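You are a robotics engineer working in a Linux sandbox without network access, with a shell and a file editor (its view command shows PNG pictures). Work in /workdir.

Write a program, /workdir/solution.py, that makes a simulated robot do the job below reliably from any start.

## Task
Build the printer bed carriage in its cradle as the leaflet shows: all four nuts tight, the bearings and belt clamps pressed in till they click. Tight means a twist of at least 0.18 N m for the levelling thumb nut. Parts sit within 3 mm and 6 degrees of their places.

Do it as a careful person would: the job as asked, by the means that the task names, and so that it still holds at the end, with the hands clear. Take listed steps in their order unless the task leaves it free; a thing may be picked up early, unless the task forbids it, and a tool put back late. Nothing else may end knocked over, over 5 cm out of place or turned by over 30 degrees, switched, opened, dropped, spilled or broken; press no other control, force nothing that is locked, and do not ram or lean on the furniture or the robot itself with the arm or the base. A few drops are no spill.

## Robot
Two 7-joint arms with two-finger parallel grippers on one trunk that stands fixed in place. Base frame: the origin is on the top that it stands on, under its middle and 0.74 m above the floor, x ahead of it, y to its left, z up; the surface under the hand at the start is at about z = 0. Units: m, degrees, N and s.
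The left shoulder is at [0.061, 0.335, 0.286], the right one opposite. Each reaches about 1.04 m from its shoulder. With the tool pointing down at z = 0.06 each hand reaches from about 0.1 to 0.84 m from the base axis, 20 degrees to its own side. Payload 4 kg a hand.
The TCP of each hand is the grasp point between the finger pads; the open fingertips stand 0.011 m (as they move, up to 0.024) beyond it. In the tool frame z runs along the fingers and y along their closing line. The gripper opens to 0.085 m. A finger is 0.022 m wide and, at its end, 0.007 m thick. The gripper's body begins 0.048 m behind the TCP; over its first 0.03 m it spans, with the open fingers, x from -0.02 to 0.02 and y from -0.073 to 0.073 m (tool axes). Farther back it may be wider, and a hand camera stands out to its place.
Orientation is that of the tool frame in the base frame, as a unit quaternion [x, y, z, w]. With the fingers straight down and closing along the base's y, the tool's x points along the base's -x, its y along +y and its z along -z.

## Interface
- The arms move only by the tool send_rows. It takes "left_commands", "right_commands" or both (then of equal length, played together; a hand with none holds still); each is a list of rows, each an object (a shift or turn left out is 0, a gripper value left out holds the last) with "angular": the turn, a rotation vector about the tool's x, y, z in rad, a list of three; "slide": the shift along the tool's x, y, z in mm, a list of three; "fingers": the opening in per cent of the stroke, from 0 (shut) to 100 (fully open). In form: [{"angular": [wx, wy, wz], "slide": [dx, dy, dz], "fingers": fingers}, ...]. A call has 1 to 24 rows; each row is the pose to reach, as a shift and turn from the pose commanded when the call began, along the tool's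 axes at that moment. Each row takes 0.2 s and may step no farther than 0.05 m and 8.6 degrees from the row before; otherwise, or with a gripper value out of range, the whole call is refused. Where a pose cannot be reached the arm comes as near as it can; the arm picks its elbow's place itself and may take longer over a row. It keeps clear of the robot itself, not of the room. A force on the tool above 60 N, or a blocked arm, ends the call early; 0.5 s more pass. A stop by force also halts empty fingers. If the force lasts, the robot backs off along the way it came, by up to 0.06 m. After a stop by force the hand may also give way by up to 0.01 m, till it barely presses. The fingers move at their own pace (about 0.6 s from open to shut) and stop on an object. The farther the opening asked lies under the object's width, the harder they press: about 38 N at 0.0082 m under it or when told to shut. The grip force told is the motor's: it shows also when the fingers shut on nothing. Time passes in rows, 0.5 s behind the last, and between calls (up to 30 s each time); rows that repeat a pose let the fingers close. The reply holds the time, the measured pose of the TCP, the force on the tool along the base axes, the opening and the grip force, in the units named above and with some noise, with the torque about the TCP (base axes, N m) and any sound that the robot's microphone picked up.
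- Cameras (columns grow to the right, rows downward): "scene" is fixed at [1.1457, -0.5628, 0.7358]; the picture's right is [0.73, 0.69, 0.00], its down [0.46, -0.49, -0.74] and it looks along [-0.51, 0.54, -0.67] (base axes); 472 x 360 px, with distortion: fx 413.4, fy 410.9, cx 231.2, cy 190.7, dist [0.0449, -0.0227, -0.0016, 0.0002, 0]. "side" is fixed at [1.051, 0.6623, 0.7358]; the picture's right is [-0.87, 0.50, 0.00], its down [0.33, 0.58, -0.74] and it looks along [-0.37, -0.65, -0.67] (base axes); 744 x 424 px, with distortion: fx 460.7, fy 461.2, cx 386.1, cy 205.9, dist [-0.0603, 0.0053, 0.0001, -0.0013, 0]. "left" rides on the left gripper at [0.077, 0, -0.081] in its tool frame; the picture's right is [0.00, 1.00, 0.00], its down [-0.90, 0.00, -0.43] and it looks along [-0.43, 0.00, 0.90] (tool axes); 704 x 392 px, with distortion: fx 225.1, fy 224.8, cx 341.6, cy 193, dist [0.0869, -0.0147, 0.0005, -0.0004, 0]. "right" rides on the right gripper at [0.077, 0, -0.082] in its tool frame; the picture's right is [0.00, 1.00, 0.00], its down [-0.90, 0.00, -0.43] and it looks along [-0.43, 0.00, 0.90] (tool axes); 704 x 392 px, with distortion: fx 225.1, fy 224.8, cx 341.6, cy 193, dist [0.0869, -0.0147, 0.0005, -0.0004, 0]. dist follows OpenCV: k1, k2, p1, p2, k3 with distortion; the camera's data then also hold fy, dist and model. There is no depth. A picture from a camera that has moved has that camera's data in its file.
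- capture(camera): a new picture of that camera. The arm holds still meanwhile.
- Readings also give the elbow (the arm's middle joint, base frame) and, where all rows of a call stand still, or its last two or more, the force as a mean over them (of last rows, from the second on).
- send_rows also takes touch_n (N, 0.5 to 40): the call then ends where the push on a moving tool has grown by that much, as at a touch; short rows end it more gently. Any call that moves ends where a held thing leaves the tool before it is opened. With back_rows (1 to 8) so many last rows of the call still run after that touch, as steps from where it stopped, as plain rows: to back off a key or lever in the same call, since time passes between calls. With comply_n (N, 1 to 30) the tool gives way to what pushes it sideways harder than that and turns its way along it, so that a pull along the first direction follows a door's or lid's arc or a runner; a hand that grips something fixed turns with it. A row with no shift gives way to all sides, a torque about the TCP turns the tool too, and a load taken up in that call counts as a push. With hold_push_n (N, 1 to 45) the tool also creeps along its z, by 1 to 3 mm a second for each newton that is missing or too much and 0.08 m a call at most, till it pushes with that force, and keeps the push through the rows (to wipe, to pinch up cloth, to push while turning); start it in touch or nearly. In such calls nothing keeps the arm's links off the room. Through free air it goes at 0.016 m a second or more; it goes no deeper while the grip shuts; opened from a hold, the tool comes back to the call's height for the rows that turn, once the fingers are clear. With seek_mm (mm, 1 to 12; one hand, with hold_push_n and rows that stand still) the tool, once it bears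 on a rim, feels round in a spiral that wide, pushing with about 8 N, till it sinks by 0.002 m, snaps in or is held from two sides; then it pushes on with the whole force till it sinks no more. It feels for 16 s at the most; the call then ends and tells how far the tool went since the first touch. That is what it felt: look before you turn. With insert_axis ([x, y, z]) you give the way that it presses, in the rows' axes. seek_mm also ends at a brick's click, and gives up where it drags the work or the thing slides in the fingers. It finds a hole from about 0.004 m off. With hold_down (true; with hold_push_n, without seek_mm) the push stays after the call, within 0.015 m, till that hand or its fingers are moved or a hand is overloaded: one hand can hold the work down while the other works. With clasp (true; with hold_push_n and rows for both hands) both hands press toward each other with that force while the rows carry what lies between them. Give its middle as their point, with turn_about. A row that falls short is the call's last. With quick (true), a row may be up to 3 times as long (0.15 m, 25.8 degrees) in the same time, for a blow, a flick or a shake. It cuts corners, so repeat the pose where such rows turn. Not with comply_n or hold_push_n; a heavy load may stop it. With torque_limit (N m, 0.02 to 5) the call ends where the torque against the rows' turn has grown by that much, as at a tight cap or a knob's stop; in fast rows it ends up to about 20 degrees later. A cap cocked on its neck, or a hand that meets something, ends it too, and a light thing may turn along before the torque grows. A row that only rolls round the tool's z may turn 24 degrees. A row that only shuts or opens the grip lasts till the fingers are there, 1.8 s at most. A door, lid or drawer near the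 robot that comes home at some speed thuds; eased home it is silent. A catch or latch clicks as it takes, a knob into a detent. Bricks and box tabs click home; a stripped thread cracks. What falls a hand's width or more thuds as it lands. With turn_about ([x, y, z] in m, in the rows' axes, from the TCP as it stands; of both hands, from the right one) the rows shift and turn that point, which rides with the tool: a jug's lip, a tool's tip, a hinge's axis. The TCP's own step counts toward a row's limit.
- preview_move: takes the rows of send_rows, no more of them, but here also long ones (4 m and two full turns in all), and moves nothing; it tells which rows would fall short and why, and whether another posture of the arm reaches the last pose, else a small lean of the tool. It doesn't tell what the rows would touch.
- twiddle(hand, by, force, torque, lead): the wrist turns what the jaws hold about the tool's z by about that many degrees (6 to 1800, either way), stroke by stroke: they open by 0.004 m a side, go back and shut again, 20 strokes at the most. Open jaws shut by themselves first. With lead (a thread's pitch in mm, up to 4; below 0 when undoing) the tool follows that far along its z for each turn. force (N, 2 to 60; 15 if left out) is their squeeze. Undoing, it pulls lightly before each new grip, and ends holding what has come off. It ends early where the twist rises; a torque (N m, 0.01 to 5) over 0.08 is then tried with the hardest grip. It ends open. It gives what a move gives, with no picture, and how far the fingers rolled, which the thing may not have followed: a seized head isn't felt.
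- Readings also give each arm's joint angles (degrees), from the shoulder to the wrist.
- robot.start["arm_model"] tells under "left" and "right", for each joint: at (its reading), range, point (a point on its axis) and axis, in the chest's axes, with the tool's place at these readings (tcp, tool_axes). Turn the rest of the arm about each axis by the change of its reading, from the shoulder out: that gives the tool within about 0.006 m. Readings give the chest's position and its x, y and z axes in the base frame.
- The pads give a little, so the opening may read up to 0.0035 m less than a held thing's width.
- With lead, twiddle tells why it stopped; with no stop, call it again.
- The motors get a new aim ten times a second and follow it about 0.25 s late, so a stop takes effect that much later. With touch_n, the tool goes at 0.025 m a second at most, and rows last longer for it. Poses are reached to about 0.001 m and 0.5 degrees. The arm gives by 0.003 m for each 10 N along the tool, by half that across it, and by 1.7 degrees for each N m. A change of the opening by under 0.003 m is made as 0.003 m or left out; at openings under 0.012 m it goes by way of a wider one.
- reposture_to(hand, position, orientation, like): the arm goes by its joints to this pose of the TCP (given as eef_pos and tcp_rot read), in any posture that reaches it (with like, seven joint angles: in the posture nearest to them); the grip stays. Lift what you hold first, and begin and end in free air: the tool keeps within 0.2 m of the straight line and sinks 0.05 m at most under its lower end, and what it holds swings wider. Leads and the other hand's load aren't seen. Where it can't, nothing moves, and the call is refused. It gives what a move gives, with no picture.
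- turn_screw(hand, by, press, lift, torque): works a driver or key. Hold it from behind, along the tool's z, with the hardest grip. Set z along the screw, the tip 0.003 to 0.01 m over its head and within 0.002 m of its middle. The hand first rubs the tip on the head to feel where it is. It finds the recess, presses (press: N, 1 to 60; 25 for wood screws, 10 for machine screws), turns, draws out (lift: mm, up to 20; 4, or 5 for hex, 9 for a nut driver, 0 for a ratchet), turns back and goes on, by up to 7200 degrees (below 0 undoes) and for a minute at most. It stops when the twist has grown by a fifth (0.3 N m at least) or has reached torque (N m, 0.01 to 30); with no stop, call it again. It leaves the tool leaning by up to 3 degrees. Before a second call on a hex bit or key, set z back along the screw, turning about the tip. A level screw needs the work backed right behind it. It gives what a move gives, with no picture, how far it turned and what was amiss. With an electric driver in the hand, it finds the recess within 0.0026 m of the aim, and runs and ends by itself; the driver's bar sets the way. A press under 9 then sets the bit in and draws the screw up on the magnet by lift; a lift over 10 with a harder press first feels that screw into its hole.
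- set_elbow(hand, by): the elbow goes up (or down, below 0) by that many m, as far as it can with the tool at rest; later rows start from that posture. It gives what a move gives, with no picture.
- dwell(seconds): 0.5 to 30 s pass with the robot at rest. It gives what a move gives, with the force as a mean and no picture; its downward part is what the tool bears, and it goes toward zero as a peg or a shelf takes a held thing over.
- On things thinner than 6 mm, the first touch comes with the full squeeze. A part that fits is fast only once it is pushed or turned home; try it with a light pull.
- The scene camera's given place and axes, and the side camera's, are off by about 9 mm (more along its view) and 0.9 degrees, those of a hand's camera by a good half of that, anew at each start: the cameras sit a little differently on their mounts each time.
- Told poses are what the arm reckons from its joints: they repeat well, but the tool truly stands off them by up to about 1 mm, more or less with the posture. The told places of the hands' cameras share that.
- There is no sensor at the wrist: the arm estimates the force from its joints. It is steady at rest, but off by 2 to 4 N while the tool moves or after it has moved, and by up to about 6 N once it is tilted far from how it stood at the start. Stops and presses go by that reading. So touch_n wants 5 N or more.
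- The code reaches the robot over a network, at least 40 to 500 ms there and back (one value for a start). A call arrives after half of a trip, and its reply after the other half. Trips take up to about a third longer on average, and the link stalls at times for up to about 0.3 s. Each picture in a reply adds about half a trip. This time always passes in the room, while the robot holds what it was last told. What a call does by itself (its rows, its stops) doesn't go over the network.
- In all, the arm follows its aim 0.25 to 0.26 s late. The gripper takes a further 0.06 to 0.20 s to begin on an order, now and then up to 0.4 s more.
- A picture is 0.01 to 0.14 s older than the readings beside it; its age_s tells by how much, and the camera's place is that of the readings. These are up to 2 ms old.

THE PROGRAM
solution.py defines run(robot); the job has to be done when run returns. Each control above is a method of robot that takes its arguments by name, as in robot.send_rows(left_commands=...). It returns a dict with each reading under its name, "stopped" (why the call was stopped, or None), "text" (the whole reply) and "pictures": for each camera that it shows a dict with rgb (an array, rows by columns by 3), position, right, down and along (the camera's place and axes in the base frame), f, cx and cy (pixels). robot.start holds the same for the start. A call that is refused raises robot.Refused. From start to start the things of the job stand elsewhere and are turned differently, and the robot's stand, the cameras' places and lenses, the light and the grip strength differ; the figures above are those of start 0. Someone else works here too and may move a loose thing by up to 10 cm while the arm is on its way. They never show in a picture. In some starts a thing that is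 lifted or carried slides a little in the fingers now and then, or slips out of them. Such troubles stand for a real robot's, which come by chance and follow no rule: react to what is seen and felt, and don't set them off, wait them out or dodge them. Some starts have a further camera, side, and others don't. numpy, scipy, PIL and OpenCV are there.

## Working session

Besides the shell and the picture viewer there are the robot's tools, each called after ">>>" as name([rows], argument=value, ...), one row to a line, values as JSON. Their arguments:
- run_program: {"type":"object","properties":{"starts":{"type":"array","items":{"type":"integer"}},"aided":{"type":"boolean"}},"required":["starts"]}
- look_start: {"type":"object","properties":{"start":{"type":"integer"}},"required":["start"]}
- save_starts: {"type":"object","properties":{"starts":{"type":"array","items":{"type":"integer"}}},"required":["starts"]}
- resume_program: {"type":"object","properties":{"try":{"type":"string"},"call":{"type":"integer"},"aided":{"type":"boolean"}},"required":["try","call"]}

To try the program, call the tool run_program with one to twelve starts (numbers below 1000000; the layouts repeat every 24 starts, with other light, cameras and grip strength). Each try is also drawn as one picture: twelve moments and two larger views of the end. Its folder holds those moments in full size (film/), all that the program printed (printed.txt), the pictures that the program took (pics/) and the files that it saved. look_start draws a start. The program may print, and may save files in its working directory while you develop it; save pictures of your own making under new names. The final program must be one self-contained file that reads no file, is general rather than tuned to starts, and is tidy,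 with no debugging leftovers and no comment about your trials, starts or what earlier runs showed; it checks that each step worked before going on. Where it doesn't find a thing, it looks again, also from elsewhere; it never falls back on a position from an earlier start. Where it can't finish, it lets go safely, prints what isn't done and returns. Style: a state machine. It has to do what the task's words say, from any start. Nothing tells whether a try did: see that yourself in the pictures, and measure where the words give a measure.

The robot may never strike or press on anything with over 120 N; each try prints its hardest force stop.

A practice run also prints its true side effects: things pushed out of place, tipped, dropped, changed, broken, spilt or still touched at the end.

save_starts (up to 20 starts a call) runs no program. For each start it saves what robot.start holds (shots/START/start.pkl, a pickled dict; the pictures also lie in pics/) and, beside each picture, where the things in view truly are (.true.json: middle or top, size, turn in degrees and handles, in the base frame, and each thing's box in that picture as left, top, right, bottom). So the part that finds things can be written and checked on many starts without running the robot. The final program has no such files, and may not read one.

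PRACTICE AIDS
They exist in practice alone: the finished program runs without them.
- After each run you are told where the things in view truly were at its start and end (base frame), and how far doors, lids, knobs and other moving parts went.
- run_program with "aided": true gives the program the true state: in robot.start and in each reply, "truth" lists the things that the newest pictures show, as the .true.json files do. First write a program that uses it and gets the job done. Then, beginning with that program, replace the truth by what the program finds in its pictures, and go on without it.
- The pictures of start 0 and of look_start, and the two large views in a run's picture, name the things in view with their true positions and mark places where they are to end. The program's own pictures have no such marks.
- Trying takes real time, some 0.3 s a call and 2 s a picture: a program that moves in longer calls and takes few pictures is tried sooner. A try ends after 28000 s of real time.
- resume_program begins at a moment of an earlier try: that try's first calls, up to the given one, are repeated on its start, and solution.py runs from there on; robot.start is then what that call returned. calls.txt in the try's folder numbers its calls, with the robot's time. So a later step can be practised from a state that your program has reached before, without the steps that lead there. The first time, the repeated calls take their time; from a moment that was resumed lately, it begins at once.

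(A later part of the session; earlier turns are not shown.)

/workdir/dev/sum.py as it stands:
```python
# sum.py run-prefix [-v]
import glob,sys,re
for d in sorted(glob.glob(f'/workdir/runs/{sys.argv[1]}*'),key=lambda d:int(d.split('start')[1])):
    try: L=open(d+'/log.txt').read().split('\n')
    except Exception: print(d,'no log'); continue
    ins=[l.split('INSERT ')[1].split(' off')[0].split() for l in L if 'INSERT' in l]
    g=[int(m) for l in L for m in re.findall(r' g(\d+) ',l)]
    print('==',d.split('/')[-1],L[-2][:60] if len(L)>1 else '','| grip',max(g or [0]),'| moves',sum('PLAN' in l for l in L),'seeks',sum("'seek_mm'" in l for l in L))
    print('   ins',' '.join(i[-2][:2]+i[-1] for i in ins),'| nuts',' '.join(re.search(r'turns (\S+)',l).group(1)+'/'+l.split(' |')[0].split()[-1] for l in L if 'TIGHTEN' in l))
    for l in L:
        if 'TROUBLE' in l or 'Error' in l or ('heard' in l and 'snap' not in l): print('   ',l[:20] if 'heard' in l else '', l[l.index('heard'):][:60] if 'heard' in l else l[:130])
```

```bash
cd /workdir && ls && wc -l src/*.py && python3 dev/sum.py 025 | head -150
```

```text
dev
pics
runs
shots
solution.py
src
start0
v
  143 src/a_geometry.py
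  108 src/b_robot.py
  109 src/c_view.py
  159 src/d_fit.py
  204 src/e_parts.py
  121 src/ee_find.py
  164 src/f_arm.py
  225 src/g_station.py
  106 src/h_plan.py
  185 src/i_handle.py
  252 src/j_job.py
 1776 total
== 025_start19 [497 884s] END rss 244 cpu 59 | grip 30 | moves 12 seeks 1
   ins be0.2 sp-0.0 sp0.2 sp0.4 sp0.2 sp-0.3 pl0.5 | nuts 
     [110 209s] TROUBLE injected drop
     [203 358s] TROUBLE injected drop
     [281 513s] TROUBLE the right arm did not arrive: it fell short
    [450 809s] send_rows heard': 'thud'}
     [450 809s] TROUBLE injected drop
== 025_start20 [387 798s] END rss 262 cpu 50 | grip 39 | moves 11 seeks 0
   ins be0.5 sp-0.3 sp-0.2 sp0.2 sp-0.4 pl0.5 | nuts 
     [73 161s] TROUBLE injected drop
     [168 363s] TROUBLE injected drop
     [278 582s] TROUBLE the levelling spring is not where it should be
     [344 718s] TROUBLE injected drop
== 025_start21 [420 842s] END rss 239 cpu 50 | grip 46 | moves 11 seeks 0
   ins be-0.0 sp-1.3 sp0.1 sp-1.0 sp-0.2 pl0.8 | nuts 
     [119 253s] TROUBLE injected drop
     [208 434s] TROUBLE the fingers missed the levelling spring
    [247 516s] send_rows heard': 'thud'}
     [247 516s] TROUBLE injected drop
     [371 747s] TROUBLE injected drop
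== 025_start22 [350 697s] END rss 276 cpu 42 | grip 44 | moves 10 seeks 0
   ins be0.3 sp-0.2 sp-0.2 sp0.1 sp-0.0 pl0.6 | nuts 
     [71 152s] TROUBLE injected drop
    [216 434s] send_rows heard': 'thud'}
     [216 434s] TROUBLE injected drop
     [303 605s] TROUBLE injected drop
== 025_start23 [332 617s] END rss 255 cpu 42 | grip 39 | moves 9 seeks 0
   ins be-0.0 sp0.1 sp-0.4 sp-0.2 sp0.2 pl0.7 | nuts 
     [75 154s] TROUBLE injected drop
     [127 249s] TROUBLE the levelling spring is not where it should be
     [283 529s] TROUBLE injected drop
== 025_start24 [401 767s] END rss 255 cpu 51 | grip 38 | moves 10 seeks 0
   ins be-0.2 sp0.0 sp-0.0 sp0.1 sp-1.0 pl0.5 | nuts 
     [71 143s] TROUBLE injected drop
     [137 274s] TROUBLE the fingers missed the levelling spring
     [178 357s] TROUBLE injected drop
     [353 675s] TROUBLE injected drop
== 025_start31 [612 1046s] END rss 213 cpu 70 | grip 44 | moves 18 seeks 3
   ins be2.8 sp-0.1 sp0.1 sp-0.3 sp0.3 sp-0.1 sp-0.3 sp-0.3 pl0.7 | nuts 
     [84 174s] TROUBLE injected drop
     [146 282s] TROUBLE injected drop
     [285 498s] TROUBLE the heated bed is not where it should be
     [343 603s] TROUBLE the levelling spring lies beside its place
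     [413 719s] TROUBLE the levelling spring lies beside its place
     [483 836s] TROUBLE the levelling spring lies beside its place
     [570 972s] TROUBLE injected drop
== 025_start33 [492 1090s] END rss 243 cpu 63 | grip 27 | moves 12 seeks 0
   ins be-0.6 sp-0.4 sp-0.4 sp0.0 sp-0.3 pl0.4 | nuts 
     [99 219s] TROUBLE injected drop
     [167 370s] TROUBLE injected drop
     [205 464s] TROUBLE the left arm did not arrive: stopped in row 23 (left hand): the held thing left the tool; the commanded pose is
     [267 609s] TROUBLE the levelling spring is not where it should be
     [446 990s] TROUBLE injected drop
```

```bash
cd /workdir && wc -c src/*.py && cat src/a_geometry.py src/b_robot.py src/c_view.py
```

```text
 4527 src/a_geometry.py
 6079 src/b_robot.py
 5104 src/c_view.py
 8359 src/d_fit.py
 9377 src/e_parts.py
 5895 src/ee_find.py
 8375 src/f_arm.py
11446 src/g_station.py
 5963 src/h_plan.py
 8707 src/i_handle.py
10189 src/j_job.py
84021 total
"""Builds the printer bed carriage in its cradle.

Order of work, as on the leaflet: bed, springs, carriage plate, thumb nuts, bearings, belt clamps.
Lengths are in metres and angles in radians; part drawings are given in millimetres.
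A pose is a 4 x 4 matrix in the base frame unless said otherwise.
"""
from collections import Counter, namedtuple
from dataclasses import dataclass
from itertools import product

import cv2
import numpy as np
from scipy.optimize import least_squares
from scipy.sparse.csgraph import dijkstra
from scipy.spatial.transform import Rotation

MM = 0.001
DEG = np.pi / 180
X, Y, Z = np.eye(3)


class Trouble(Exception):
    """A step did not go as planned."""


# ---------------------------------------------------------------- geometry

def pose(position=(0, 0, 0), turn=(0, 0, 0)):
    matrix = np.eye(4)
    matrix[:3, :3] = Rotation.from_rotvec(turn).as_matrix()
    matrix[:3, 3] = position
    return matrix


def shift(x=0.0, y=0.0, z=0.0):
    return pose((x, y, z))


def spin(axis, angle):
    return pose(turn=axis * angle)


def inverse(matrix):
    return np.linalg.inv(matrix)


def carry(matrix, points):
    return np.asarray(points) @ matrix[:3, :3].T + matrix[:3, 3]


def placed(matrix, solids):
    return [carry(matrix, solid) for solid in solids]


def turn_of(matrix):
    return Rotation.from_matrix(matrix[:3, :3]).as_rotvec()


def yaw_of(matrix):
    return np.arctan2(matrix[1, 0], matrix[0, 0])


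def tilt_of(matrix):
    return np.arccos(np.clip(matrix[2, 2], -1, 1))


def norm(vectors):
    return np.linalg.norm(vectors, axis=-1)


def apart(first, second):
    """Level distance between two poses."""
    return norm(first[:2, 3] - second[:2, 3])


def between(first, second, share):
    blend = first @ pose(turn=share * turn_of(inverse(first) @ second))
    blend[:3, 3] = first[:3, 3] + share * (second[:3, 3] - first[:3, 3])
    return blend


def raised(matrix, height):
    return shift(z=height) @ matrix


def pointing(heading, lean):
    """The tool pointing down, its camera toward the heading and its fingers leaning that way."""
    return spin(Z, heading) @ spin(Y, -lean) @ spin(X, np.pi)


def block(x0, x1, y0, y1, z0, z1):
    """Corners of a box drawn in millimetres."""
    return np.array(list(product((x0, x1), (y0, y1), (z0, z1)))) * MM


def rod(x, y, z0, z1, radius, sides=24):
    """Corners of an upright cylinder drawn in millimetres."""
    angles = np.arange(sides) * 2 * np.pi / sides
    return np.array([(x + radius * np.cos(a), y + radius * np.sin(a), z) for z in (z0, z1) for a in angles]) * MM


def covers(place, solids, point, margin=0.0):
    """Whether a point lies over or under the outline box of some solids."""
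    corners, local = np.vstack(solids)[:, :2], carry(inverse(place), point)[:2]
    return bool((local >= corners.min(0) - margin).all() and (local <= corners.max(0) + margin).all())


def balls_of(solids):
    """Points all over the outline boxes of some solids, as balls of no size."""
    points = [np.array(list(product(*(np.linspace(low, high, int((high - low) / 0.025) + 2)
                                      for low, high in zip(solid.min(0), solid.max(0)))))) for solid in solids]
    return np.pad(np.vstack(points), ((0, 0), (0, 1)))


class Obstacles:
    """Boxes and balls that the arm has to keep off."""

    def __init__(self):
        self.frames, self.halves = [], []
        self.balls = np.zeros((0, 4))

    def add(self, place, solids):
        for solid in solids:
            low, high = solid.min(0), solid.max(0)
            self.frames.append(inverse(place @ pose((low + high) / 2))[:3])
            self.halves.append((high - low) / 2)

    def add_balls(self, balls):
        self.balls = np.vstack([self.balls, balls])

    def gaps(self, balls):
        """For each of these balls (x, y, z, radius), the gap to the nearest obstacle."""
        centres = balls[:, :3]
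        frames = np.array(self.frames)
        beyond = np.abs(centres @ frames[:, :, :3].transpose(0, 2, 1) + frames[:, None, :, 3])
        beyond -= np.array(self.halves)[:, None]
        to_boxes = norm(np.maximum(beyond, 0)) + np.minimum(beyond.max(-1), 0)
        to_balls = norm(centres - self.balls[:, None, :3]) - self.balls[:, 3:]
        return np.vstack([to_boxes, to_balls]).min(0) - balls[:, 3]

    def clearance(self, balls):
        """The least gap between any of these balls and the obstacles or the bench."""
        return min(self.gaps(balls).min(), (balls[:, 2] - balls[:, 3]).min())
# ---------------------------------------------------------------- the robot's build

STROKE = 0.085
PAD_HALF_WIDTH = 0.011
PAD_THICKNESS = 0.007
PAD_LENGTH = 0.0375
CAMERA_AT = np.array([0.077, 0.0, -0.081])
CAMERA_LOOKS = np.array([-0.43, 0.0, 0.903])
CAMERA_DOWN = np.array([-0.903, 0.0, -0.43])
HAND_BALLS = np.array([(0, 22, -69, 21), (0, -22, -69, 21), (0, 0, -105, 39), (0, 0, -140, 43), (0, 0, -180, 48),
                       (0, 0, -225, 52), (0, 0, -268, 58), (0, 0, -310, 68), (82, 0, -92, 30),
                       (50, 0, -120, 24), (50, 0, -168, 34),
                       *product((-45,), (-17, 0, 17), (-92, -107, -122), (13,))]) * MM
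TRUNK = [block(-85, 85, -85, 85, 0, 130), block(-60, 60, -60, 60, 0, 900)]

# For each joint: the range that may be used and the range that is comfortable, in degrees.
JOINT_USABLE = np.array([(-165, 165), (-20, 110), (-1, 1), (17, 141), (-140, 140), (14, 112), (-163, 163)]) * DEG
JOINT_EASY = np.array([(-120, 120), (0, 80), (-1, 1), (45, 125), (-50, 50), (35, 95), (-100, 100)]) * DEG
JOINT_STRAIN = np.array([0.3, 1.0, 0.0, 12.0, 0.6, 7.0, 1.0])


def reach_of_fingers(opening):
    """How far the fingertips stand beyond the TCP; the pads swing on links as they shut."""
    link, open_offset = 0.05715, 0.0376
    offset = open_offset - (STROKE - opening) / 2
    return 0.0105 + np.sqrt(link ** 2 - offset ** 2) - np.sqrt(link ** 2 - open_offset ** 2)


def hand_balls(opening):
    """The hand as balls (x, y, z, radius) in the tool frame; the pads are a lattice of points."""
    tip, half = reach_of_fingers(opening), opening / 2
    finger = [(x, half + y, tip - z, 0.0) for x in np.linspace(-PAD_HALF_WIDTH, PAD_HALF_WIDTH, 6)
              for y in (0, PAD_THICKNESS / 2, PAD_THICKNESS) for z in (0, 0.005, 0.011, 0.018)]
    finger += [(0, half + 0.007, tip - 0.018, 0.007), (0, half + 0.009, tip - 0.032, 0.011),
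               (0, half + 0.013, tip - 0.050, 0.017), (0, 0.5 * half + 0.031, -0.066, 0.021)]
    finger = np.array(finger)
    return np.vstack([finger, finger * (1, -1, 1, 1), HAND_BALLS])


def finger_solids(opening):
    """The fingers as they hide things from the hand's camera, in the tool frame."""
    tip, half = reach_of_fingers(opening) / MM, opening / 2 / MM
    pad = block(-11, 11, half, half + 7, tip - 38, tip - 1)
    holder = np.vstack([block(-7, 7, half, half + 13, tip - 12, tip - 11),
                        block(-13, 13, half + 2, half + 20, tip - 50, tip - 42)])
    links = np.vstack([block(-19, 19, half + 2, half + 24, tip - 44, tip - 42), block(-20, 20, 8, 80, -62, -60),
                       block(-15, 15, half + 20, half + 44, tip - 56, tip - 48)])
    palm = block(-25, 25, 0, 40, -70, -51)
    return [solid * (1, side, 1) for solid in (pad, holder, links, palm) for side in (1, -1)]


def moved_balls(matrix, balls):
    return np.column_stack([carry(matrix, balls[:, :3]), balls[:, 3]])


class Kinematics:
    """One arm's joints, with a closed solution for the posture that has the elbow straight up."""

    def __init__(self, model, readings):
        chest = pose(readings["chest position"])
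        chest[:3, :3] = np.array(readings["chest axes"]).T
        self.points = carry(chest, model["point"])
        self.axes = np.array(model["axis"]) @ chest[:3, :3].T
        self.axes /= norm(self.axes)[:, None]
        self.tool = chest @ pose(model["tcp"], Rotation.from_matrix(np.array(model["tool_axes"]).T).as_rotvec())
        self.points, self.axes, self.tool = self.forward(-np.radians(model["at"]))
        self.signs = np.sign(self.axes[:, 1] + self.axes[:, 2])
        self.shoulder = np.append(self.points[0, :2], self.points[1, 2])
        self.upper_arm, self.forearm, self.hand = np.diff(np.append(self.points[1::2, 2], self.tool[2, 3]))

    def forward(self, joints):
        """Points on the joints, their axes and the tool's pose."""
        motion = np.eye(4)
        points, axes = [], []
        for point, axis, step in zip(self.points, self.axes,
                                     Rotation.from_rotvec(self.axes * joints[:, None]).as_matrix()):
            points.append(carry(motion, point))
            axes.append(motion[:3, :3] @ axis)
            motion[:3, 3] += motion[:3, :3] @ (point - step @ point)
            motion[:3, :3] = motion[:3, :3] @ step
        return np.array(points), np.array(axes), motion @ self.tool

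    def solve(self, poses):
        """Joint angles and strain for each pose; the strain is infinite for a pose out of reach."""
        poses = np.reshape(poses, (-1, 4, 4))
        wrist = poses[:, :3, 3] - self.hand * poses[:, :3, 2] - self.shoulder
        swing = np.arctan2(wrist[:, 1], wrist[:, 0])
        cosine = (norm(wrist) ** 2 - self.upper_arm ** 2 - self.forearm ** 2) / (2 * self.upper_arm * self.forearm)
        elbow = np.arccos(np.clip(cosine, -1, 1))
        lift = np.arctan2(norm(wrist[:, :2]), wrist[:, 2]) - np.arctan2(
            self.forearm * np.sin(elbow), self.upper_arm + self.forearm * np.cos(elbow))
        forearm = Rotation.from_euler("ZY", np.column_stack([swing, lift + elbow])).as_matrix()
        rest = forearm.transpose(0, 2, 1) @ poses[:, :3, :3] @ self.tool[:3, :3].T
        joints = np.column_stack([swing, lift, 0 * lift, elbow, np.arctan2(rest[:, 1, 2], rest[:, 0, 2]),
                                  np.arccos(np.clip(rest[:, 2, 2], -1, 1)), np.arctan2(rest[:, 2, 1], -rest[:, 2, 0])])
        strain = (joints - np.clip(joints, *JOINT_EASY.T)) ** 2 @ JOINT_STRAIN
        strain[(joints != np.clip(joints, *JOINT_USABLE.T)).any(1)] = np.inf
        return joints * self.signs, strain

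    def link_balls(self, joints):
        """Upper arm and forearm as balls, and the tool's pose."""
        points, _, tool = self.forward(joints)
        shoulder, elbow, wrist = points[1::2]
        centres = [shoulder + share * (elbow - shoulder) for share in np.linspace(0.3, 1, 6)]
        centres += [elbow + share * (wrist - elbow) for share in np.linspace(0.2, 0.8, 4)]
        return np.column_stack([centres, np.full(len(centres), 0.062)]), tool


# ---------------------------------------------------------------- pictures

class View:
    """A picture with its camera's pose; `screens` are solids in front of it, such as the fingers."""

    def __init__(self, picture, gains=np.ones(3)):
        self.rgb = picture["rgb"]
        self.balance(gains)
        axes = np.column_stack([picture["right"], picture["down"], picture["along"]])
        self.pose = pose(picture["position"], Rotation.from_matrix(axes).as_rotvec())
        self.focal = np.array([picture["f"], picture.get("fy", picture["f"])], float)
        self.centre = np.array([picture["cx"], picture["cy"]], float)
        self.distortion = np.array(picture.get("dist", np.zeros(5)), float)
        self.size = np.array(self.rgb.shape[1::-1])
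        self.tool = None
        self.screens = []

    @property
    def eye(self):
        return self.pose[:3, 3]

    def mount(self, mount):
        """Sets where the camera sits on the tool."""
        self.pose = self.tool @ mount

    def balance(self, gains):
        self.rgb = (self.rgb * gains).astype(np.float32)
        self.maps = {}

    def map(self, colour):
        """How much each pixel has a colour; the last two maps are kept."""
        if colour not in self.maps:
            self.maps = dict([*list(self.maps.items())[-1:], (colour, colour(self.rgb).astype(np.float32))])
        return self.maps[colour]

    def flatten(self, points):
        """Where the points would show without the lens's distortion, per unit of focal length."""
        local = (np.asarray(points) - self.eye) @ self.pose[:3, :3]
        return local[..., :2] / np.maximum(local[..., 2:], 0.002)

    def project(self, points):
        flat = self.flatten(points)
        x, y = flat[..., 0], flat[..., 1]
        k1, k2, p1, p2, k3 = self.distortion
        square = np.minimum(x * x + y * y, 3.0)
        radial = 1 + square * (k1 + square * (k2 + square * k3))
        bent = np.stack([x * radial + 2 * p1 * x * y + p2 * (square + 2 * np.minimum(x * x, 3.0)),
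                         y * radial + 2 * p2 * x * y + p1 * (square + 2 * np.minimum(y * y, 3.0))], -1)
        return bent * self.focal + self.centre

    def meet(self, pixel, height):
        """Where the sight line through a pixel comes down to a height."""
        lens = np.array([(self.focal[0], 0, self.centre[0]), (0, self.focal[1], self.centre[1]), (0, 0, 1)])
        sight = self.pose[:3, :3] @ np.append(cv2.undistortPoints(np.array([[pixel]], float), lens, self.distortion), 1)
        return self.eye + sight * (height - self.eye[2]) / min(sight[2], -0.001)

    def inside(self, pixels, margin=0):
        return ((pixels >= margin) & (pixels <= self.size - 1 - margin)).all(-1)

    def shows(self, point, mask):
        pixel = self.project(point)
        return bool(self.inside(pixel) and mask[int(pixel[1]), int(pixel[0])])

    def paint(self, solids):
        """A mask of the pixels that these convex solids cover."""
        mask = np.zeros(self.rgb.shape[:2], np.uint8)
        for solid in solids:
            ring = solid[cv2.convexHull(self.flatten(solid).astype(np.float32), returnPoints=False)[:, 0]]
            shares = np.linspace(0, 1, 4, endpoint=False)[:, None]
            ring = (ring[:, None] + shares * (np.roll(ring, -1, 0) - ring)[:, None]).reshape(-1, 3)
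            corners = np.clip(self.project(ring), -3000, 3000)
            cv2.fillPoly(mask, [np.round(corners * 16).astype(np.int32)], 1, shift=4)
        return mask > 0

    def clear(self, screens=()):
        """A mask of the pixels that no screen hides."""
        return ~widen(self.paint([*self.screens, *screens]), 2)


class Chart:
    """A level grid over the bench, on which pictures are laid out as if seen from straight above."""

    def __init__(self, middle, half_size, cell, height):
        self.cell, self.height = cell, height
        self.origin = np.asarray(middle[:2]) - half_size
        xs, ys = (np.arange(int(2 * half / cell) + 1) * cell for half in np.broadcast_to(half_size, 2))
        self.points = np.stack(np.broadcast_arrays(self.origin[0] + xs[:, None], self.origin[1] + ys, height), -1)

    def overlay(self, views, colour, screens=()):
        """How much each cell has a colour, as a mean over the views that show it; steep and near views count most."""
        total, weights = 0.0, 1e-6
        for view in views:
            pixels = view.project(self.points).astype(np.float32)
            shown = cv2.remap(view.clear(screens).astype(np.float32), pixels, None, cv2.INTER_NEAREST)
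            weight = shown * (view.eye[2] / norm(self.points - view.eye) ** 2) ** 2
            total = total + weight * cv2.remap(view.map(colour), pixels, None, cv2.INTER_LINEAR)
            weights = weights + weight
        return (total / weights).astype(np.float32)


def widen(mask, pixels):
    return cv2.dilate(mask.astype(np.uint8), np.ones((2 * pixels + 1, 2 * pixels + 1), np.uint8)) > 0


def soft(value, low, high):
    """0 at `low` and beyond, rising to 1 at `high` and beyond."""
    return np.clip((value - low) / (high - low), 0, 1)
```

```bash
cd /workdir && cat src/d_fit.py src/e_parts.py
```

```text
# ---------------------------------------------------------------- fitting drawings to pictures

def match(chart, evidence, wanted, unwanted, yaws):
    """The place where the evidence fills the wanted shapes and avoids the others; gives its pose and score."""
    half = int(max(norm(solid[:, :2]).max() for solid in wanted + unwanted) / chart.cell) + 1
    best = (np.eye(4), -np.inf)
    for yaw in yaws:
        masks = np.zeros((2, 2 * half + 1, 2 * half + 1), np.float32)
        for mask, solids in zip(masks, (wanted, unwanted)):
            for solid in solids:
                corners = carry(spin(Z, yaw), solid)[:, 1::-1] / chart.cell + half
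                cv2.fillConvexPoly(mask, cv2.convexHull(np.round(corners * 16).astype(np.int32)), 1, shift=4)
        masks[1] *= 1 - masks[0]
        kernel = masks[0] / masks[0].sum() - masks[1] / masks[1].sum()
        scores = cv2.filter2D(evidence, -1, kernel, borderType=cv2.BORDER_CONSTANT)
        cell = np.unravel_index(scores.argmax(), scores.shape)
        if scores[cell] > best[1]:
            best = (shift(*chart.points[cell][:2]) @ spin(Z, yaw), float(scores[cell]))
    return best


def outline(view, solids, screens, spacing=2.5):
    """Points on the visible outline of a group of convex solids, and the outward directions in the picture."""
    hulls = []
    for solid in [*solids, *screens]:
        flat = view.flatten(solid) * view.focal[0]
        order = cv2.convexHull(flat.astype(np.float32), returnPoints=False)[:, 0]
        sides = np.roll(flat[order], -1, 0) - flat[order]
        lengths = np.maximum(norm(sides), 1e-6)
        hulls.append((solid[order], flat[order], sides[:, ::-1] * (1, -1) / lengths[:, None], lengths))
    points, normals = [], []
    for index, (ring, _, outward, lengths) in enumerate(hulls[:len(solids)]):
        ends = np.cumsum(lengths)
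        along = np.arange(spacing / 2, ends[-1], max(spacing, ends[-1] / 400))
        side = np.searchsorted(ends, along)
        shares = 1 - (ends[side] - along) / lengths[side]
        samples = ring[side] + shares[:, None] * (np.roll(ring, -1, 0) - ring)[side]
        probes = view.flatten(samples) * view.focal[0] + 1.5 * outward[side]
        keep = view.inside(view.project(samples), 6)
        for other, (_, corners, walls, _) in enumerate(hulls):
            if other != index:
                keep &= (probes @ walls.T - (corners * walls).sum(1)).max(1) > (1.0 if other < len(solids) else 2.5)
        points.append(samples[keep])
        normals.append(outward[side][keep])
    return np.vstack(points), np.vstack(normals)


def sample_across(image, pixels, normals, steps):
    """The image along short lines through the pixels, averaged over a narrow band."""
    lines = pixels[:, None] + steps[:, None] * normals[:, None]
    sideways = normals[:, None, ::-1] * (1, -1)
    return np.mean([cv2.remap(image, (lines + side * sideways).astype(np.float32), None, cv2.INTER_LINEAR,
                              borderMode=cv2.BORDER_REPLICATE) for side in (-0.8, 0, 0.8)], 0)


def find_edges(rgb, likeness, pixels, normals, reach):
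    """Where a colour ends along each normal, to a fraction of a pixel, and whether it clearly ends there."""
    steps = np.arange(-reach - 1.5, reach + 1.6, 0.5)
    profile = sample_across(likeness, pixels, normals, steps)
    drops = (profile[:, :-6] - profile[:, 6:]) * (1 - 0.25 * (steps[3:-3] / reach) ** 2)
    edges = pixels + steps[3:-3][drops.argmax(1), None] * normals
    found = drops.max(1) > 0.3
    window = np.arange(-2.25, 2.3, 0.5)
    for _ in range(2):
        colours = sample_across(rgb, edges, normals, window)
        inner, outer = colours[:, :1], colours[:, -1:]
        share = ((colours - outer) * (inner - outer)).sum(-1) / (((inner - outer) ** 2).sum(-1) + 1e-9)
        edges = edges + np.clip(0.5 * share.sum(1) - 2.5, -1, 1)[:, None] * normals
    return edges, found


def measure_outline(view, layers, place, reach, screens=()):
    """Pairs points of a drawing with the edges in the picture: points, normals, edges and how many were sought."""
    pairs, sought = [np.zeros((0, 7))], 0
    for layer in layers:
        points, normals = outline(view, placed(place, layer.solids),
                                  [*placed(place, layer.screens), *view.screens, *screens])
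        if len(points):
            edges, found = find_edges(view.rgb, view.map(layer.colour), view.project(points), normals, reach)
            pairs.append(np.hstack([carry(inverse(place), points), normals, edges])[found])
            sought += len(points)
    pairs = np.vstack(pairs)
    return pairs[:, :3], pairs[:, 3:5], pairs[:, 5:], sought


Layer = namedtuple("Layer", "colour solids screens", defaults=((),))
Fit = namedtuple("Fit", "pose support count")


def fit(views, layers, guess, frame, spread, reaches=(6, 4, 2, 2), screens=()):
    """Moves a drawing till its outline lies on the edges in the pictures.

    `spread` tells how far the guess may be off along and about the axes of `frame`, in millimetres and degrees.
    The support is the share of the outline that ends up on an edge.
    """
    def moved(change):
        return frame @ pose(change[:3] * spread[:3] * MM, change[3:] * spread[3:] * DEG) @ inverse(frame) @ guess

    def misses(change):
        place = moved(change)
        return np.concatenate([((view.project(carry(place, points)) - edges) * normals).sum(1)
                               for view, (points, normals, edges, _) in zip(views, pairs)])

    change = np.zeros(6)
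    for reach in reaches:
        pairs = [measure_outline(view, layers, moved(change), reach, screens) for view in views]
        if sum(len(pair[0]) for pair in pairs) < 6:
            return Fit(guess, 0.0, 0)
        for scale in (reach / 2, reach / 4, max(reach / 8, 0.5), max(reach / 8, 0.5)):
            miss = misses(change)
            slopes = np.column_stack([(misses(change + 0.01 * step) - miss) / 0.01 for step in np.eye(6)])
            weighted = slopes.T / (1 + (miss / scale) ** 2)
            change = change - np.linalg.solve(weighted @ slopes + np.eye(6), weighted @ miss + change)
    count = int((np.abs(misses(change)) < 1.0).sum())
    return Fit(moved(change), count / sum(pair[3] for pair in pairs), count)


def resemblance(views, layer, place, clear):
    """How well a colour fills the shape of a drawing and ends at its outline, from 0 to 1.

    `clear` holds for each view the mask of the pixels that nothing hides.
    """
    scores = []
    for view in views:
        corners = view.project(carry(place, np.vstack(layer.solids)))
        if view.inside(corners).mean() < 0.5:
            continue
        left, top = np.maximum(corners.min(0).astype(int) - 8, 0)
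        right, bottom = corners.max(0).astype(int) + 9
        window = np.s_[top:bottom, left:right]
        shape = view.paint(placed(place, layer.solids))[window]
        likeness, shown = view.map(layer.colour)[window], clear[view][window]
        if (shape & shown).sum() > 0.5 * shape.sum():
            rim = widen(shape, int(np.clip(np.sqrt(shape.sum()) / 4, 2, 7))) & ~shape & shown
            scores.append(likeness[shape & shown].mean() - likeness[rim].sum() / max(rim.sum(), 1))
    return float(np.mean(scores or [0.0]))


def calibrate(views, mount, cradle):
    """Finds how a hand's camera sits on the tool from views of the cradle's mat; gives that and the cradle."""
    def unpack(values):
        return (mount @ pose(values[:3] * MM, values[3:6] * DEG),
                cradle @ pose((*values[6:8] * MM, 0), Z * values[8] * DEG))

    def misses(values):
        camera, place = unpack(values)
        for view in views:
            view.mount(camera)
        return np.concatenate([((view.project(carry(place, points)) - edges) * normals).sum(1) + values[9]
                               for view, (points, normals, edges, _) in zip(views, pairs)] + [0.05 * values])

    values = np.zeros(10)
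    for reach in (16, 10, 5, 3, 2):
        pairs = [measure_outline(view, MAT, unpack(values)[1], reach) for view in views]
        values = least_squares(misses, values, loss="soft_l1", f_scale=0.3).x
        support = (np.abs(misses(values)) < 0.8).sum() / (sum(pair[3] for pair in pairs) + 10)
    if support < 0.6:
        raise Trouble("the cradle's mat does not show clearly")
    return unpack(values)
# ---------------------------------------------------------------- colours

def tint(rgb):
    """Hue in degrees (-180 to 180), saturation and value."""
    hue, saturation, value = np.moveaxis(cv2.cvtColor(rgb, cv2.COLOR_RGB2HSV), -1, 0)
    return (hue + 180) % 360 - 180, saturation, value


def green(rgb):
    red, middle, blue = np.moveaxis(rgb, -1, 0)
    return soft((middle - red) / (middle + 20), 0.02, 0.16) * soft((middle - blue) / (middle + 20), -0.1, 0.0)


def crimson(rgb):
    hue, saturation, value = tint(rgb)
    return soft(hue, 11, 6) * soft(hue, -30, -20) * soft(saturation, 0.25, 0.4) * soft(value, 20, 40)


def orange(rgb):
    hue, saturation, value = tint(rgb)
    return (soft(hue - 15 * saturation, 17.5, 13.5) * soft(hue, 4, 9) * soft(saturation, 0.25, 0.4)
            * soft(value, 20, 40))


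def heater(rgb):
    hue, saturation, _ = tint(rgb)
    return soft(hue - 15 * saturation, 17.5, 13.5) * soft(hue, -20, -10) * soft(saturation, 0.18, 0.4)


def yellow(rgb):
    hue, saturation, _ = tint(rgb)
    coils = soft(hue, 35, 40) * soft(hue, 70, 60) * soft(saturation, 0.45, 0.6)
    return cv2.morphologyEx(coils, cv2.MORPH_CLOSE, cv2.getStructuringElement(cv2.MORPH_ELLIPSE, (5, 5)))


def grey(rgb):
    red, middle, blue = np.moveaxis(rgb, -1, 0)
    return soft((red - blue) / (red + 15), 0.3, 0.15) * soft((middle - red) / (middle + 20), 0.16, 0.08)


def dark(rgb):
    return grey(rgb) * soft(rgb[..., 0] / np.percentile(rgb[::4, ::4, 0], 75), 0.9, 0.7)


def pale(rgb):
    return grey(rgb) * soft(rgb[..., 0] / np.percentile(rgb[::4, ::4, 0], 75), 0.6, 0.9)


# ---------------------------------------------------------------- the bench

CORNERS = list(product((1, -1), repeat=2))
MAT_TOP = 0.010
STOPS = ([block(sx * 37, sx * 63, sy * 79, sy * 88, 0, 20) for sx, sy in CORNERS]
         + [block(sx * 101, sx * 110, sy * 25, sy * 51, 0, 20) for sx, sy in CORNERS])
BOARD = block(-121, 121, -99, 99, 0, 10)
MAT = [Layer(green, [block(-100, 100, -78, 78, 9.9, 10)], STOPS)]

# Patches of the mat, of its board and of the bench, with their colours under neutral light.
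SWATCHES = [([block(-95, 95, -72, 72, 9.9, 10)], (0.73, 1, 0.79)),
            ([block(-30, 30, side * 84, side * 94, 9.9, 10) for side in (1, -1)], (1.18, 1, 0.73)),
            ([block(-400, 400, side * 115, side * 170, 0, 0.1) for side in (1, -1)], (1.33, 1, 0.68))]

# The leaflet's frame is the middle of its foot line, with x toward the reader.
LEAFLET = [block(-195, -step * 17, -215, 215, step * 33.5, step * 33.5 + 33.5) for step in range(8)]

# The bench's frame is the cradle's middle, with x away from the robot. Stock stands behind the work,
# and other people's things beside it.
SURROUNDINGS = [block(-600, -365, -700, 700, 0, 100), block(-600, 250, 660, 1500, 0, 270)]
WORKPLACE = block(-370, 210, -620, 640, 0, 0)
OVERVIEW = [(0.03, 0.3, 0), (-0.18, 0.3, 0), (0.03, -0.3, 0), (-0.18, -0.3, 0)]
CLOSE_VIEWS = [(x, y * side, 0) for y in (0.46, 0.23, 0, -0.23, -0.46) for x, side in ((0.05, 1), (-0.2, 1))]
LEAFLET_ANYWHERE = [solid * (1, 1.7, 1) - (0.27, 0, 0) for solid in LEAFLET]
UNKNOWN_BENCH = block(-1500, 1500, -1500, 1500, 0, 270)


# ---------------------------------------------------------------- the parts

Grasp = namedtuple("Grasp", "tool width cost")
LEANS = np.arange(-37.5, 46, 7.5) * DEG
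HALF_TURN = [np.eye(4), spin(Z, np.pi)]
ANY_TURN = [spin(Z, angle) for angle in np.arange(0, 360, 15) * DEG]


@dataclass(eq=False)
class Kind:
    """A sort of part: how it looks, the room it takes, the ways it can lie, and how it may be held."""
    name: str
    count: int
    layers: list
    bulk: list
    rests: list
    symmetries: list
    grasps: list


def pinch(heading, lean, width, corner, cost=0.0):
    """A grasp with the lowest corner of the pads at `corner`: so far behind the part's axis, and so high."""
    side = 1 if lean >= 0 else -1
    tool = (spin(Z, heading * DEG) @ shift(-side * corner[0] * MM, 0, corner[1] * MM) @ pointing(0, lean)
            @ shift(side * PAD_HALF_WIDTH, 0, -reach_of_fingers(width * MM)))
    return Grasp(tool, width * MM, cost + 0.8 * lean ** 2)


def top_grasps(heading, width, floor, cost=0.0):
    """Grasps from above at several leans, with the pads reaching down to a height.

    Leaning back costs more, since it brings the camera low.
    """
    return [pinch(heading, lean, width, (11 * np.cos(lean) * (1 - abs(lean) / (50 * DEG)), floor),
                  cost + 1.5 * min(lean, 0) ** 2) for lean in LEANS]


def tipping_grasps(heading, width, half_depth):
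    """Slanted grasps whose pads clear the bench both when the part lies and when it stands."""
    return [pinch(heading, side * lean, width, (22 * np.cos(lean) - half_depth + 2, 2))
            for lean in np.arange(30, 66, 5) * DEG for side in (1, -1)]


def lying_grasps(lying, grasps):
    """Grasps that are drawn for a part as it lies, from either side, in the part's own frame."""
    return [grasp._replace(tool=inverse(lying) @ turn @ grasp.tool) for grasp in grasps for turn in HALF_TURN]


BED_TOP = 3
STUD_TOP = 34
STUDS = [(sx * 85, sy * 63) for sx, sy in ((1, 1), (-1, -1), (-1, 1), (1, -1))]
TERMINAL = block(-15.5, 15.5, -11, 11, BED_TOP, 18)
STUD_RODS = [rod(x, y, BED_TOP, STUD_TOP, 2.5, 8) for x, y in STUDS]
BED = Kind(
    "heated bed", 1,
    [Layer(heater, [block(-96.8, 96.8, -74.5, 74.5, 3.9, 4)], [TERMINAL, *STUD_RODS])],
    [block(-100, 100, -78, 78, 0, BED_TOP), TERMINAL, *STUD_RODS],
    [np.eye(4)], HALF_TURN,
    top_grasps(0, 22, 6.5) + top_grasps(90, 31, 6.5))

SPRING_LENGTH = 20
COIL = rod(0, 0, 0, SPRING_LENGTH, 6)
COIL_LYING = shift(-0.01, 0, 0.006) @ spin(Y, 90 * DEG)
SPRING = Kind(
    "levelling spring", 4, [Layer(yellow, [COIL])], [COIL],
    [np.eye(4), COIL_LYING],
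    ANY_TURN + [shift(z=SPRING_LENGTH * MM) @ spin(X, np.pi) @ turn for turn in ANY_TURN],
    top_grasps(0, 12, 7) + tipping_grasps(0, 12, 6) + lying_grasps(COIL_LYING, top_grasps(0, 12, 1.5)))

PLATE_TOP = 4
PLATE_ARMS = [carry(shift(x * MM, y * MM) @ spin(Z, np.arctan2(np.sign(y) * 0.466, np.sign(x))),
                    block(-50, 0, -8.2, 8.2, 0, PLATE_TOP)) for x, y in STUDS]
PLATE_BODY = [block(-45.5, 45.5, -59.5, 59.5, 0, PLATE_TOP), *PLATE_ARMS,
              *(rod(x, y, 0, PLATE_TOP, 12.5) for x, y in STUDS)]
PLATE_FITTINGS = ([block(-33.5, 33.5, -9.6, 9.6, PLATE_TOP, 13), block(-12, 12, -9.5, 9.5, PLATE_TOP, 15)]
                  + [block(-25, 25, y - 5.6, y + 5.6, PLATE_TOP, 7) for y in (44, -44)]
                  + [block(sx * 24.5, sx * 27, sy * 33, sy * 55, PLATE_TOP, 12.7) for sx, sy in CORNERS]
                  + [block(sx * 14.5, sx * 24.5, y + sy * 8.2, y + sy * 11.3, PLATE_TOP, 18)
                     for sx, sy in CORNERS for y in (44, -44)])
PLATE = Kind(
    "carriage plate", 1,
    [Layer(dark, PLATE_BODY, PLATE_FITTINGS), Layer(green, PLATE_FITTINGS)], PLATE_BODY + PLATE_FITTINGS,
    [np.eye(4)], HALF_TURN,
    top_grasps(0, 19, PLATE_TOP + 2) + top_grasps(90, 67, PLATE_TOP + 2))

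WHEEL = rod(0, 0, 3, 13, 15.5)
NUT = Kind(
    "thumb nut", 4, [Layer(crimson, [WHEEL])], [WHEEL, rod(0, 0, 0, 3, 6)],
    [np.eye(4)], ANY_TURN,
    top_grasps(0, 31, 2.5))

# The bearing's frame is its middle, with x along its bore. Only its top looks grey: the rest mirrors the bench.
SLEEVE = carry(spin(Y, 90 * DEG), rod(0, 0, -22.5, 22.5, 7.5))
SHINE = np.vstack([SLEEVE[SLEEVE[:, 2] > 4.5 * MM], carry(spin(Y, 90 * DEG), rod(-1.7, 0, -14, 14, 5.8))])
BEARING = Kind(
    "linear bearing", 2, [Layer(grey, [SHINE])], [SLEEVE],
    [shift(z=0.0075)], HALF_TURN,
    top_grasps(0, 15, -5) + top_grasps(90, 45, -0.5, cost=0.5))

# The clamp's frame is the end of its tongue, with z toward its head.
CLAMP_SHAPE = [block(-7, 7, -6, 6, 0, 10), block(-9, 9, -8, 8, 10, 20)]
CLAMP_LYING = shift(0, 0.01, 0.008) @ spin(X, 90 * DEG)
CLAMP_UPENDED = shift(z=0.02) @ spin(X, np.pi)
CLAMP = Kind(
    "belt clamp", 2, [Layer(orange, CLAMP_SHAPE)], CLAMP_SHAPE,
    [CLAMP_LYING, np.eye(4), CLAMP_UPENDED], HALF_TURN,
    top_grasps(90, 18, 12.5) + top_grasps(0, 16, 12.5) + tipping_grasps(90, 18, 8)
    + lying_grasps(CLAMP_LYING, top_grasps(90, 18, 2) + top_grasps(0, 20, 2, cost=0.5)
                   + top_grasps(90, 18, 11.2, cost=1.0) + top_grasps(0, 20, 11.2, cost=2.0))
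    + lying_grasps(CLAMP_UPENDED, top_grasps(90, 18, 2)[::2] + tipping_grasps(90, 18, 8)[::3]))

TRAY = block(-30, 30, -40, 40, 7.9, 8)
REST = Kind("bearing rest", 1, [Layer(grey, [TRAY])], [block(-30, 30, -40, 40, 0, 12)], [np.eye(4)], HALF_TURN, [])

FLAT = (BED, PLATE, REST)
SMALL = (SPRING, NUT, BEARING, CLAMP)

# The leaflet's steps, in order: the seats of each kind in the frame of its base (None for the cradle),
# and how far over its seat a part meets the rim of its way in.
Fitting = namedtuple("Fitting", "base seats depth")
STACK = (BED_TOP + SPRING_LENGTH) * MM
NUT_ENTRY = 0.0045
ASSEMBLY = {
    BED: Fitting(None, [shift(z=MAT_TOP)], 0.010),
    SPRING: Fitting(BED, [shift(x * MM, y * MM, BED_TOP * MM) for x, y in STUDS], 0.031),
    PLATE: Fitting(BED, [shift(z=STACK)], 0.011),
    NUT: Fitting(BED, [shift(x * MM, y * MM, STACK + PLATE_TOP * MM + NUT_ENTRY) for x, y in STUDS], 0.0025),
    BEARING: Fitting(PLATE, [shift(0, side * 0.044, 0.0145) for side in (1, -1)], 0.007),
    CLAMP: Fitting(PLATE, [shift(side * 0.023, 0, PLATE_TOP * MM) for side in (1, -1)], 0.009)}
```

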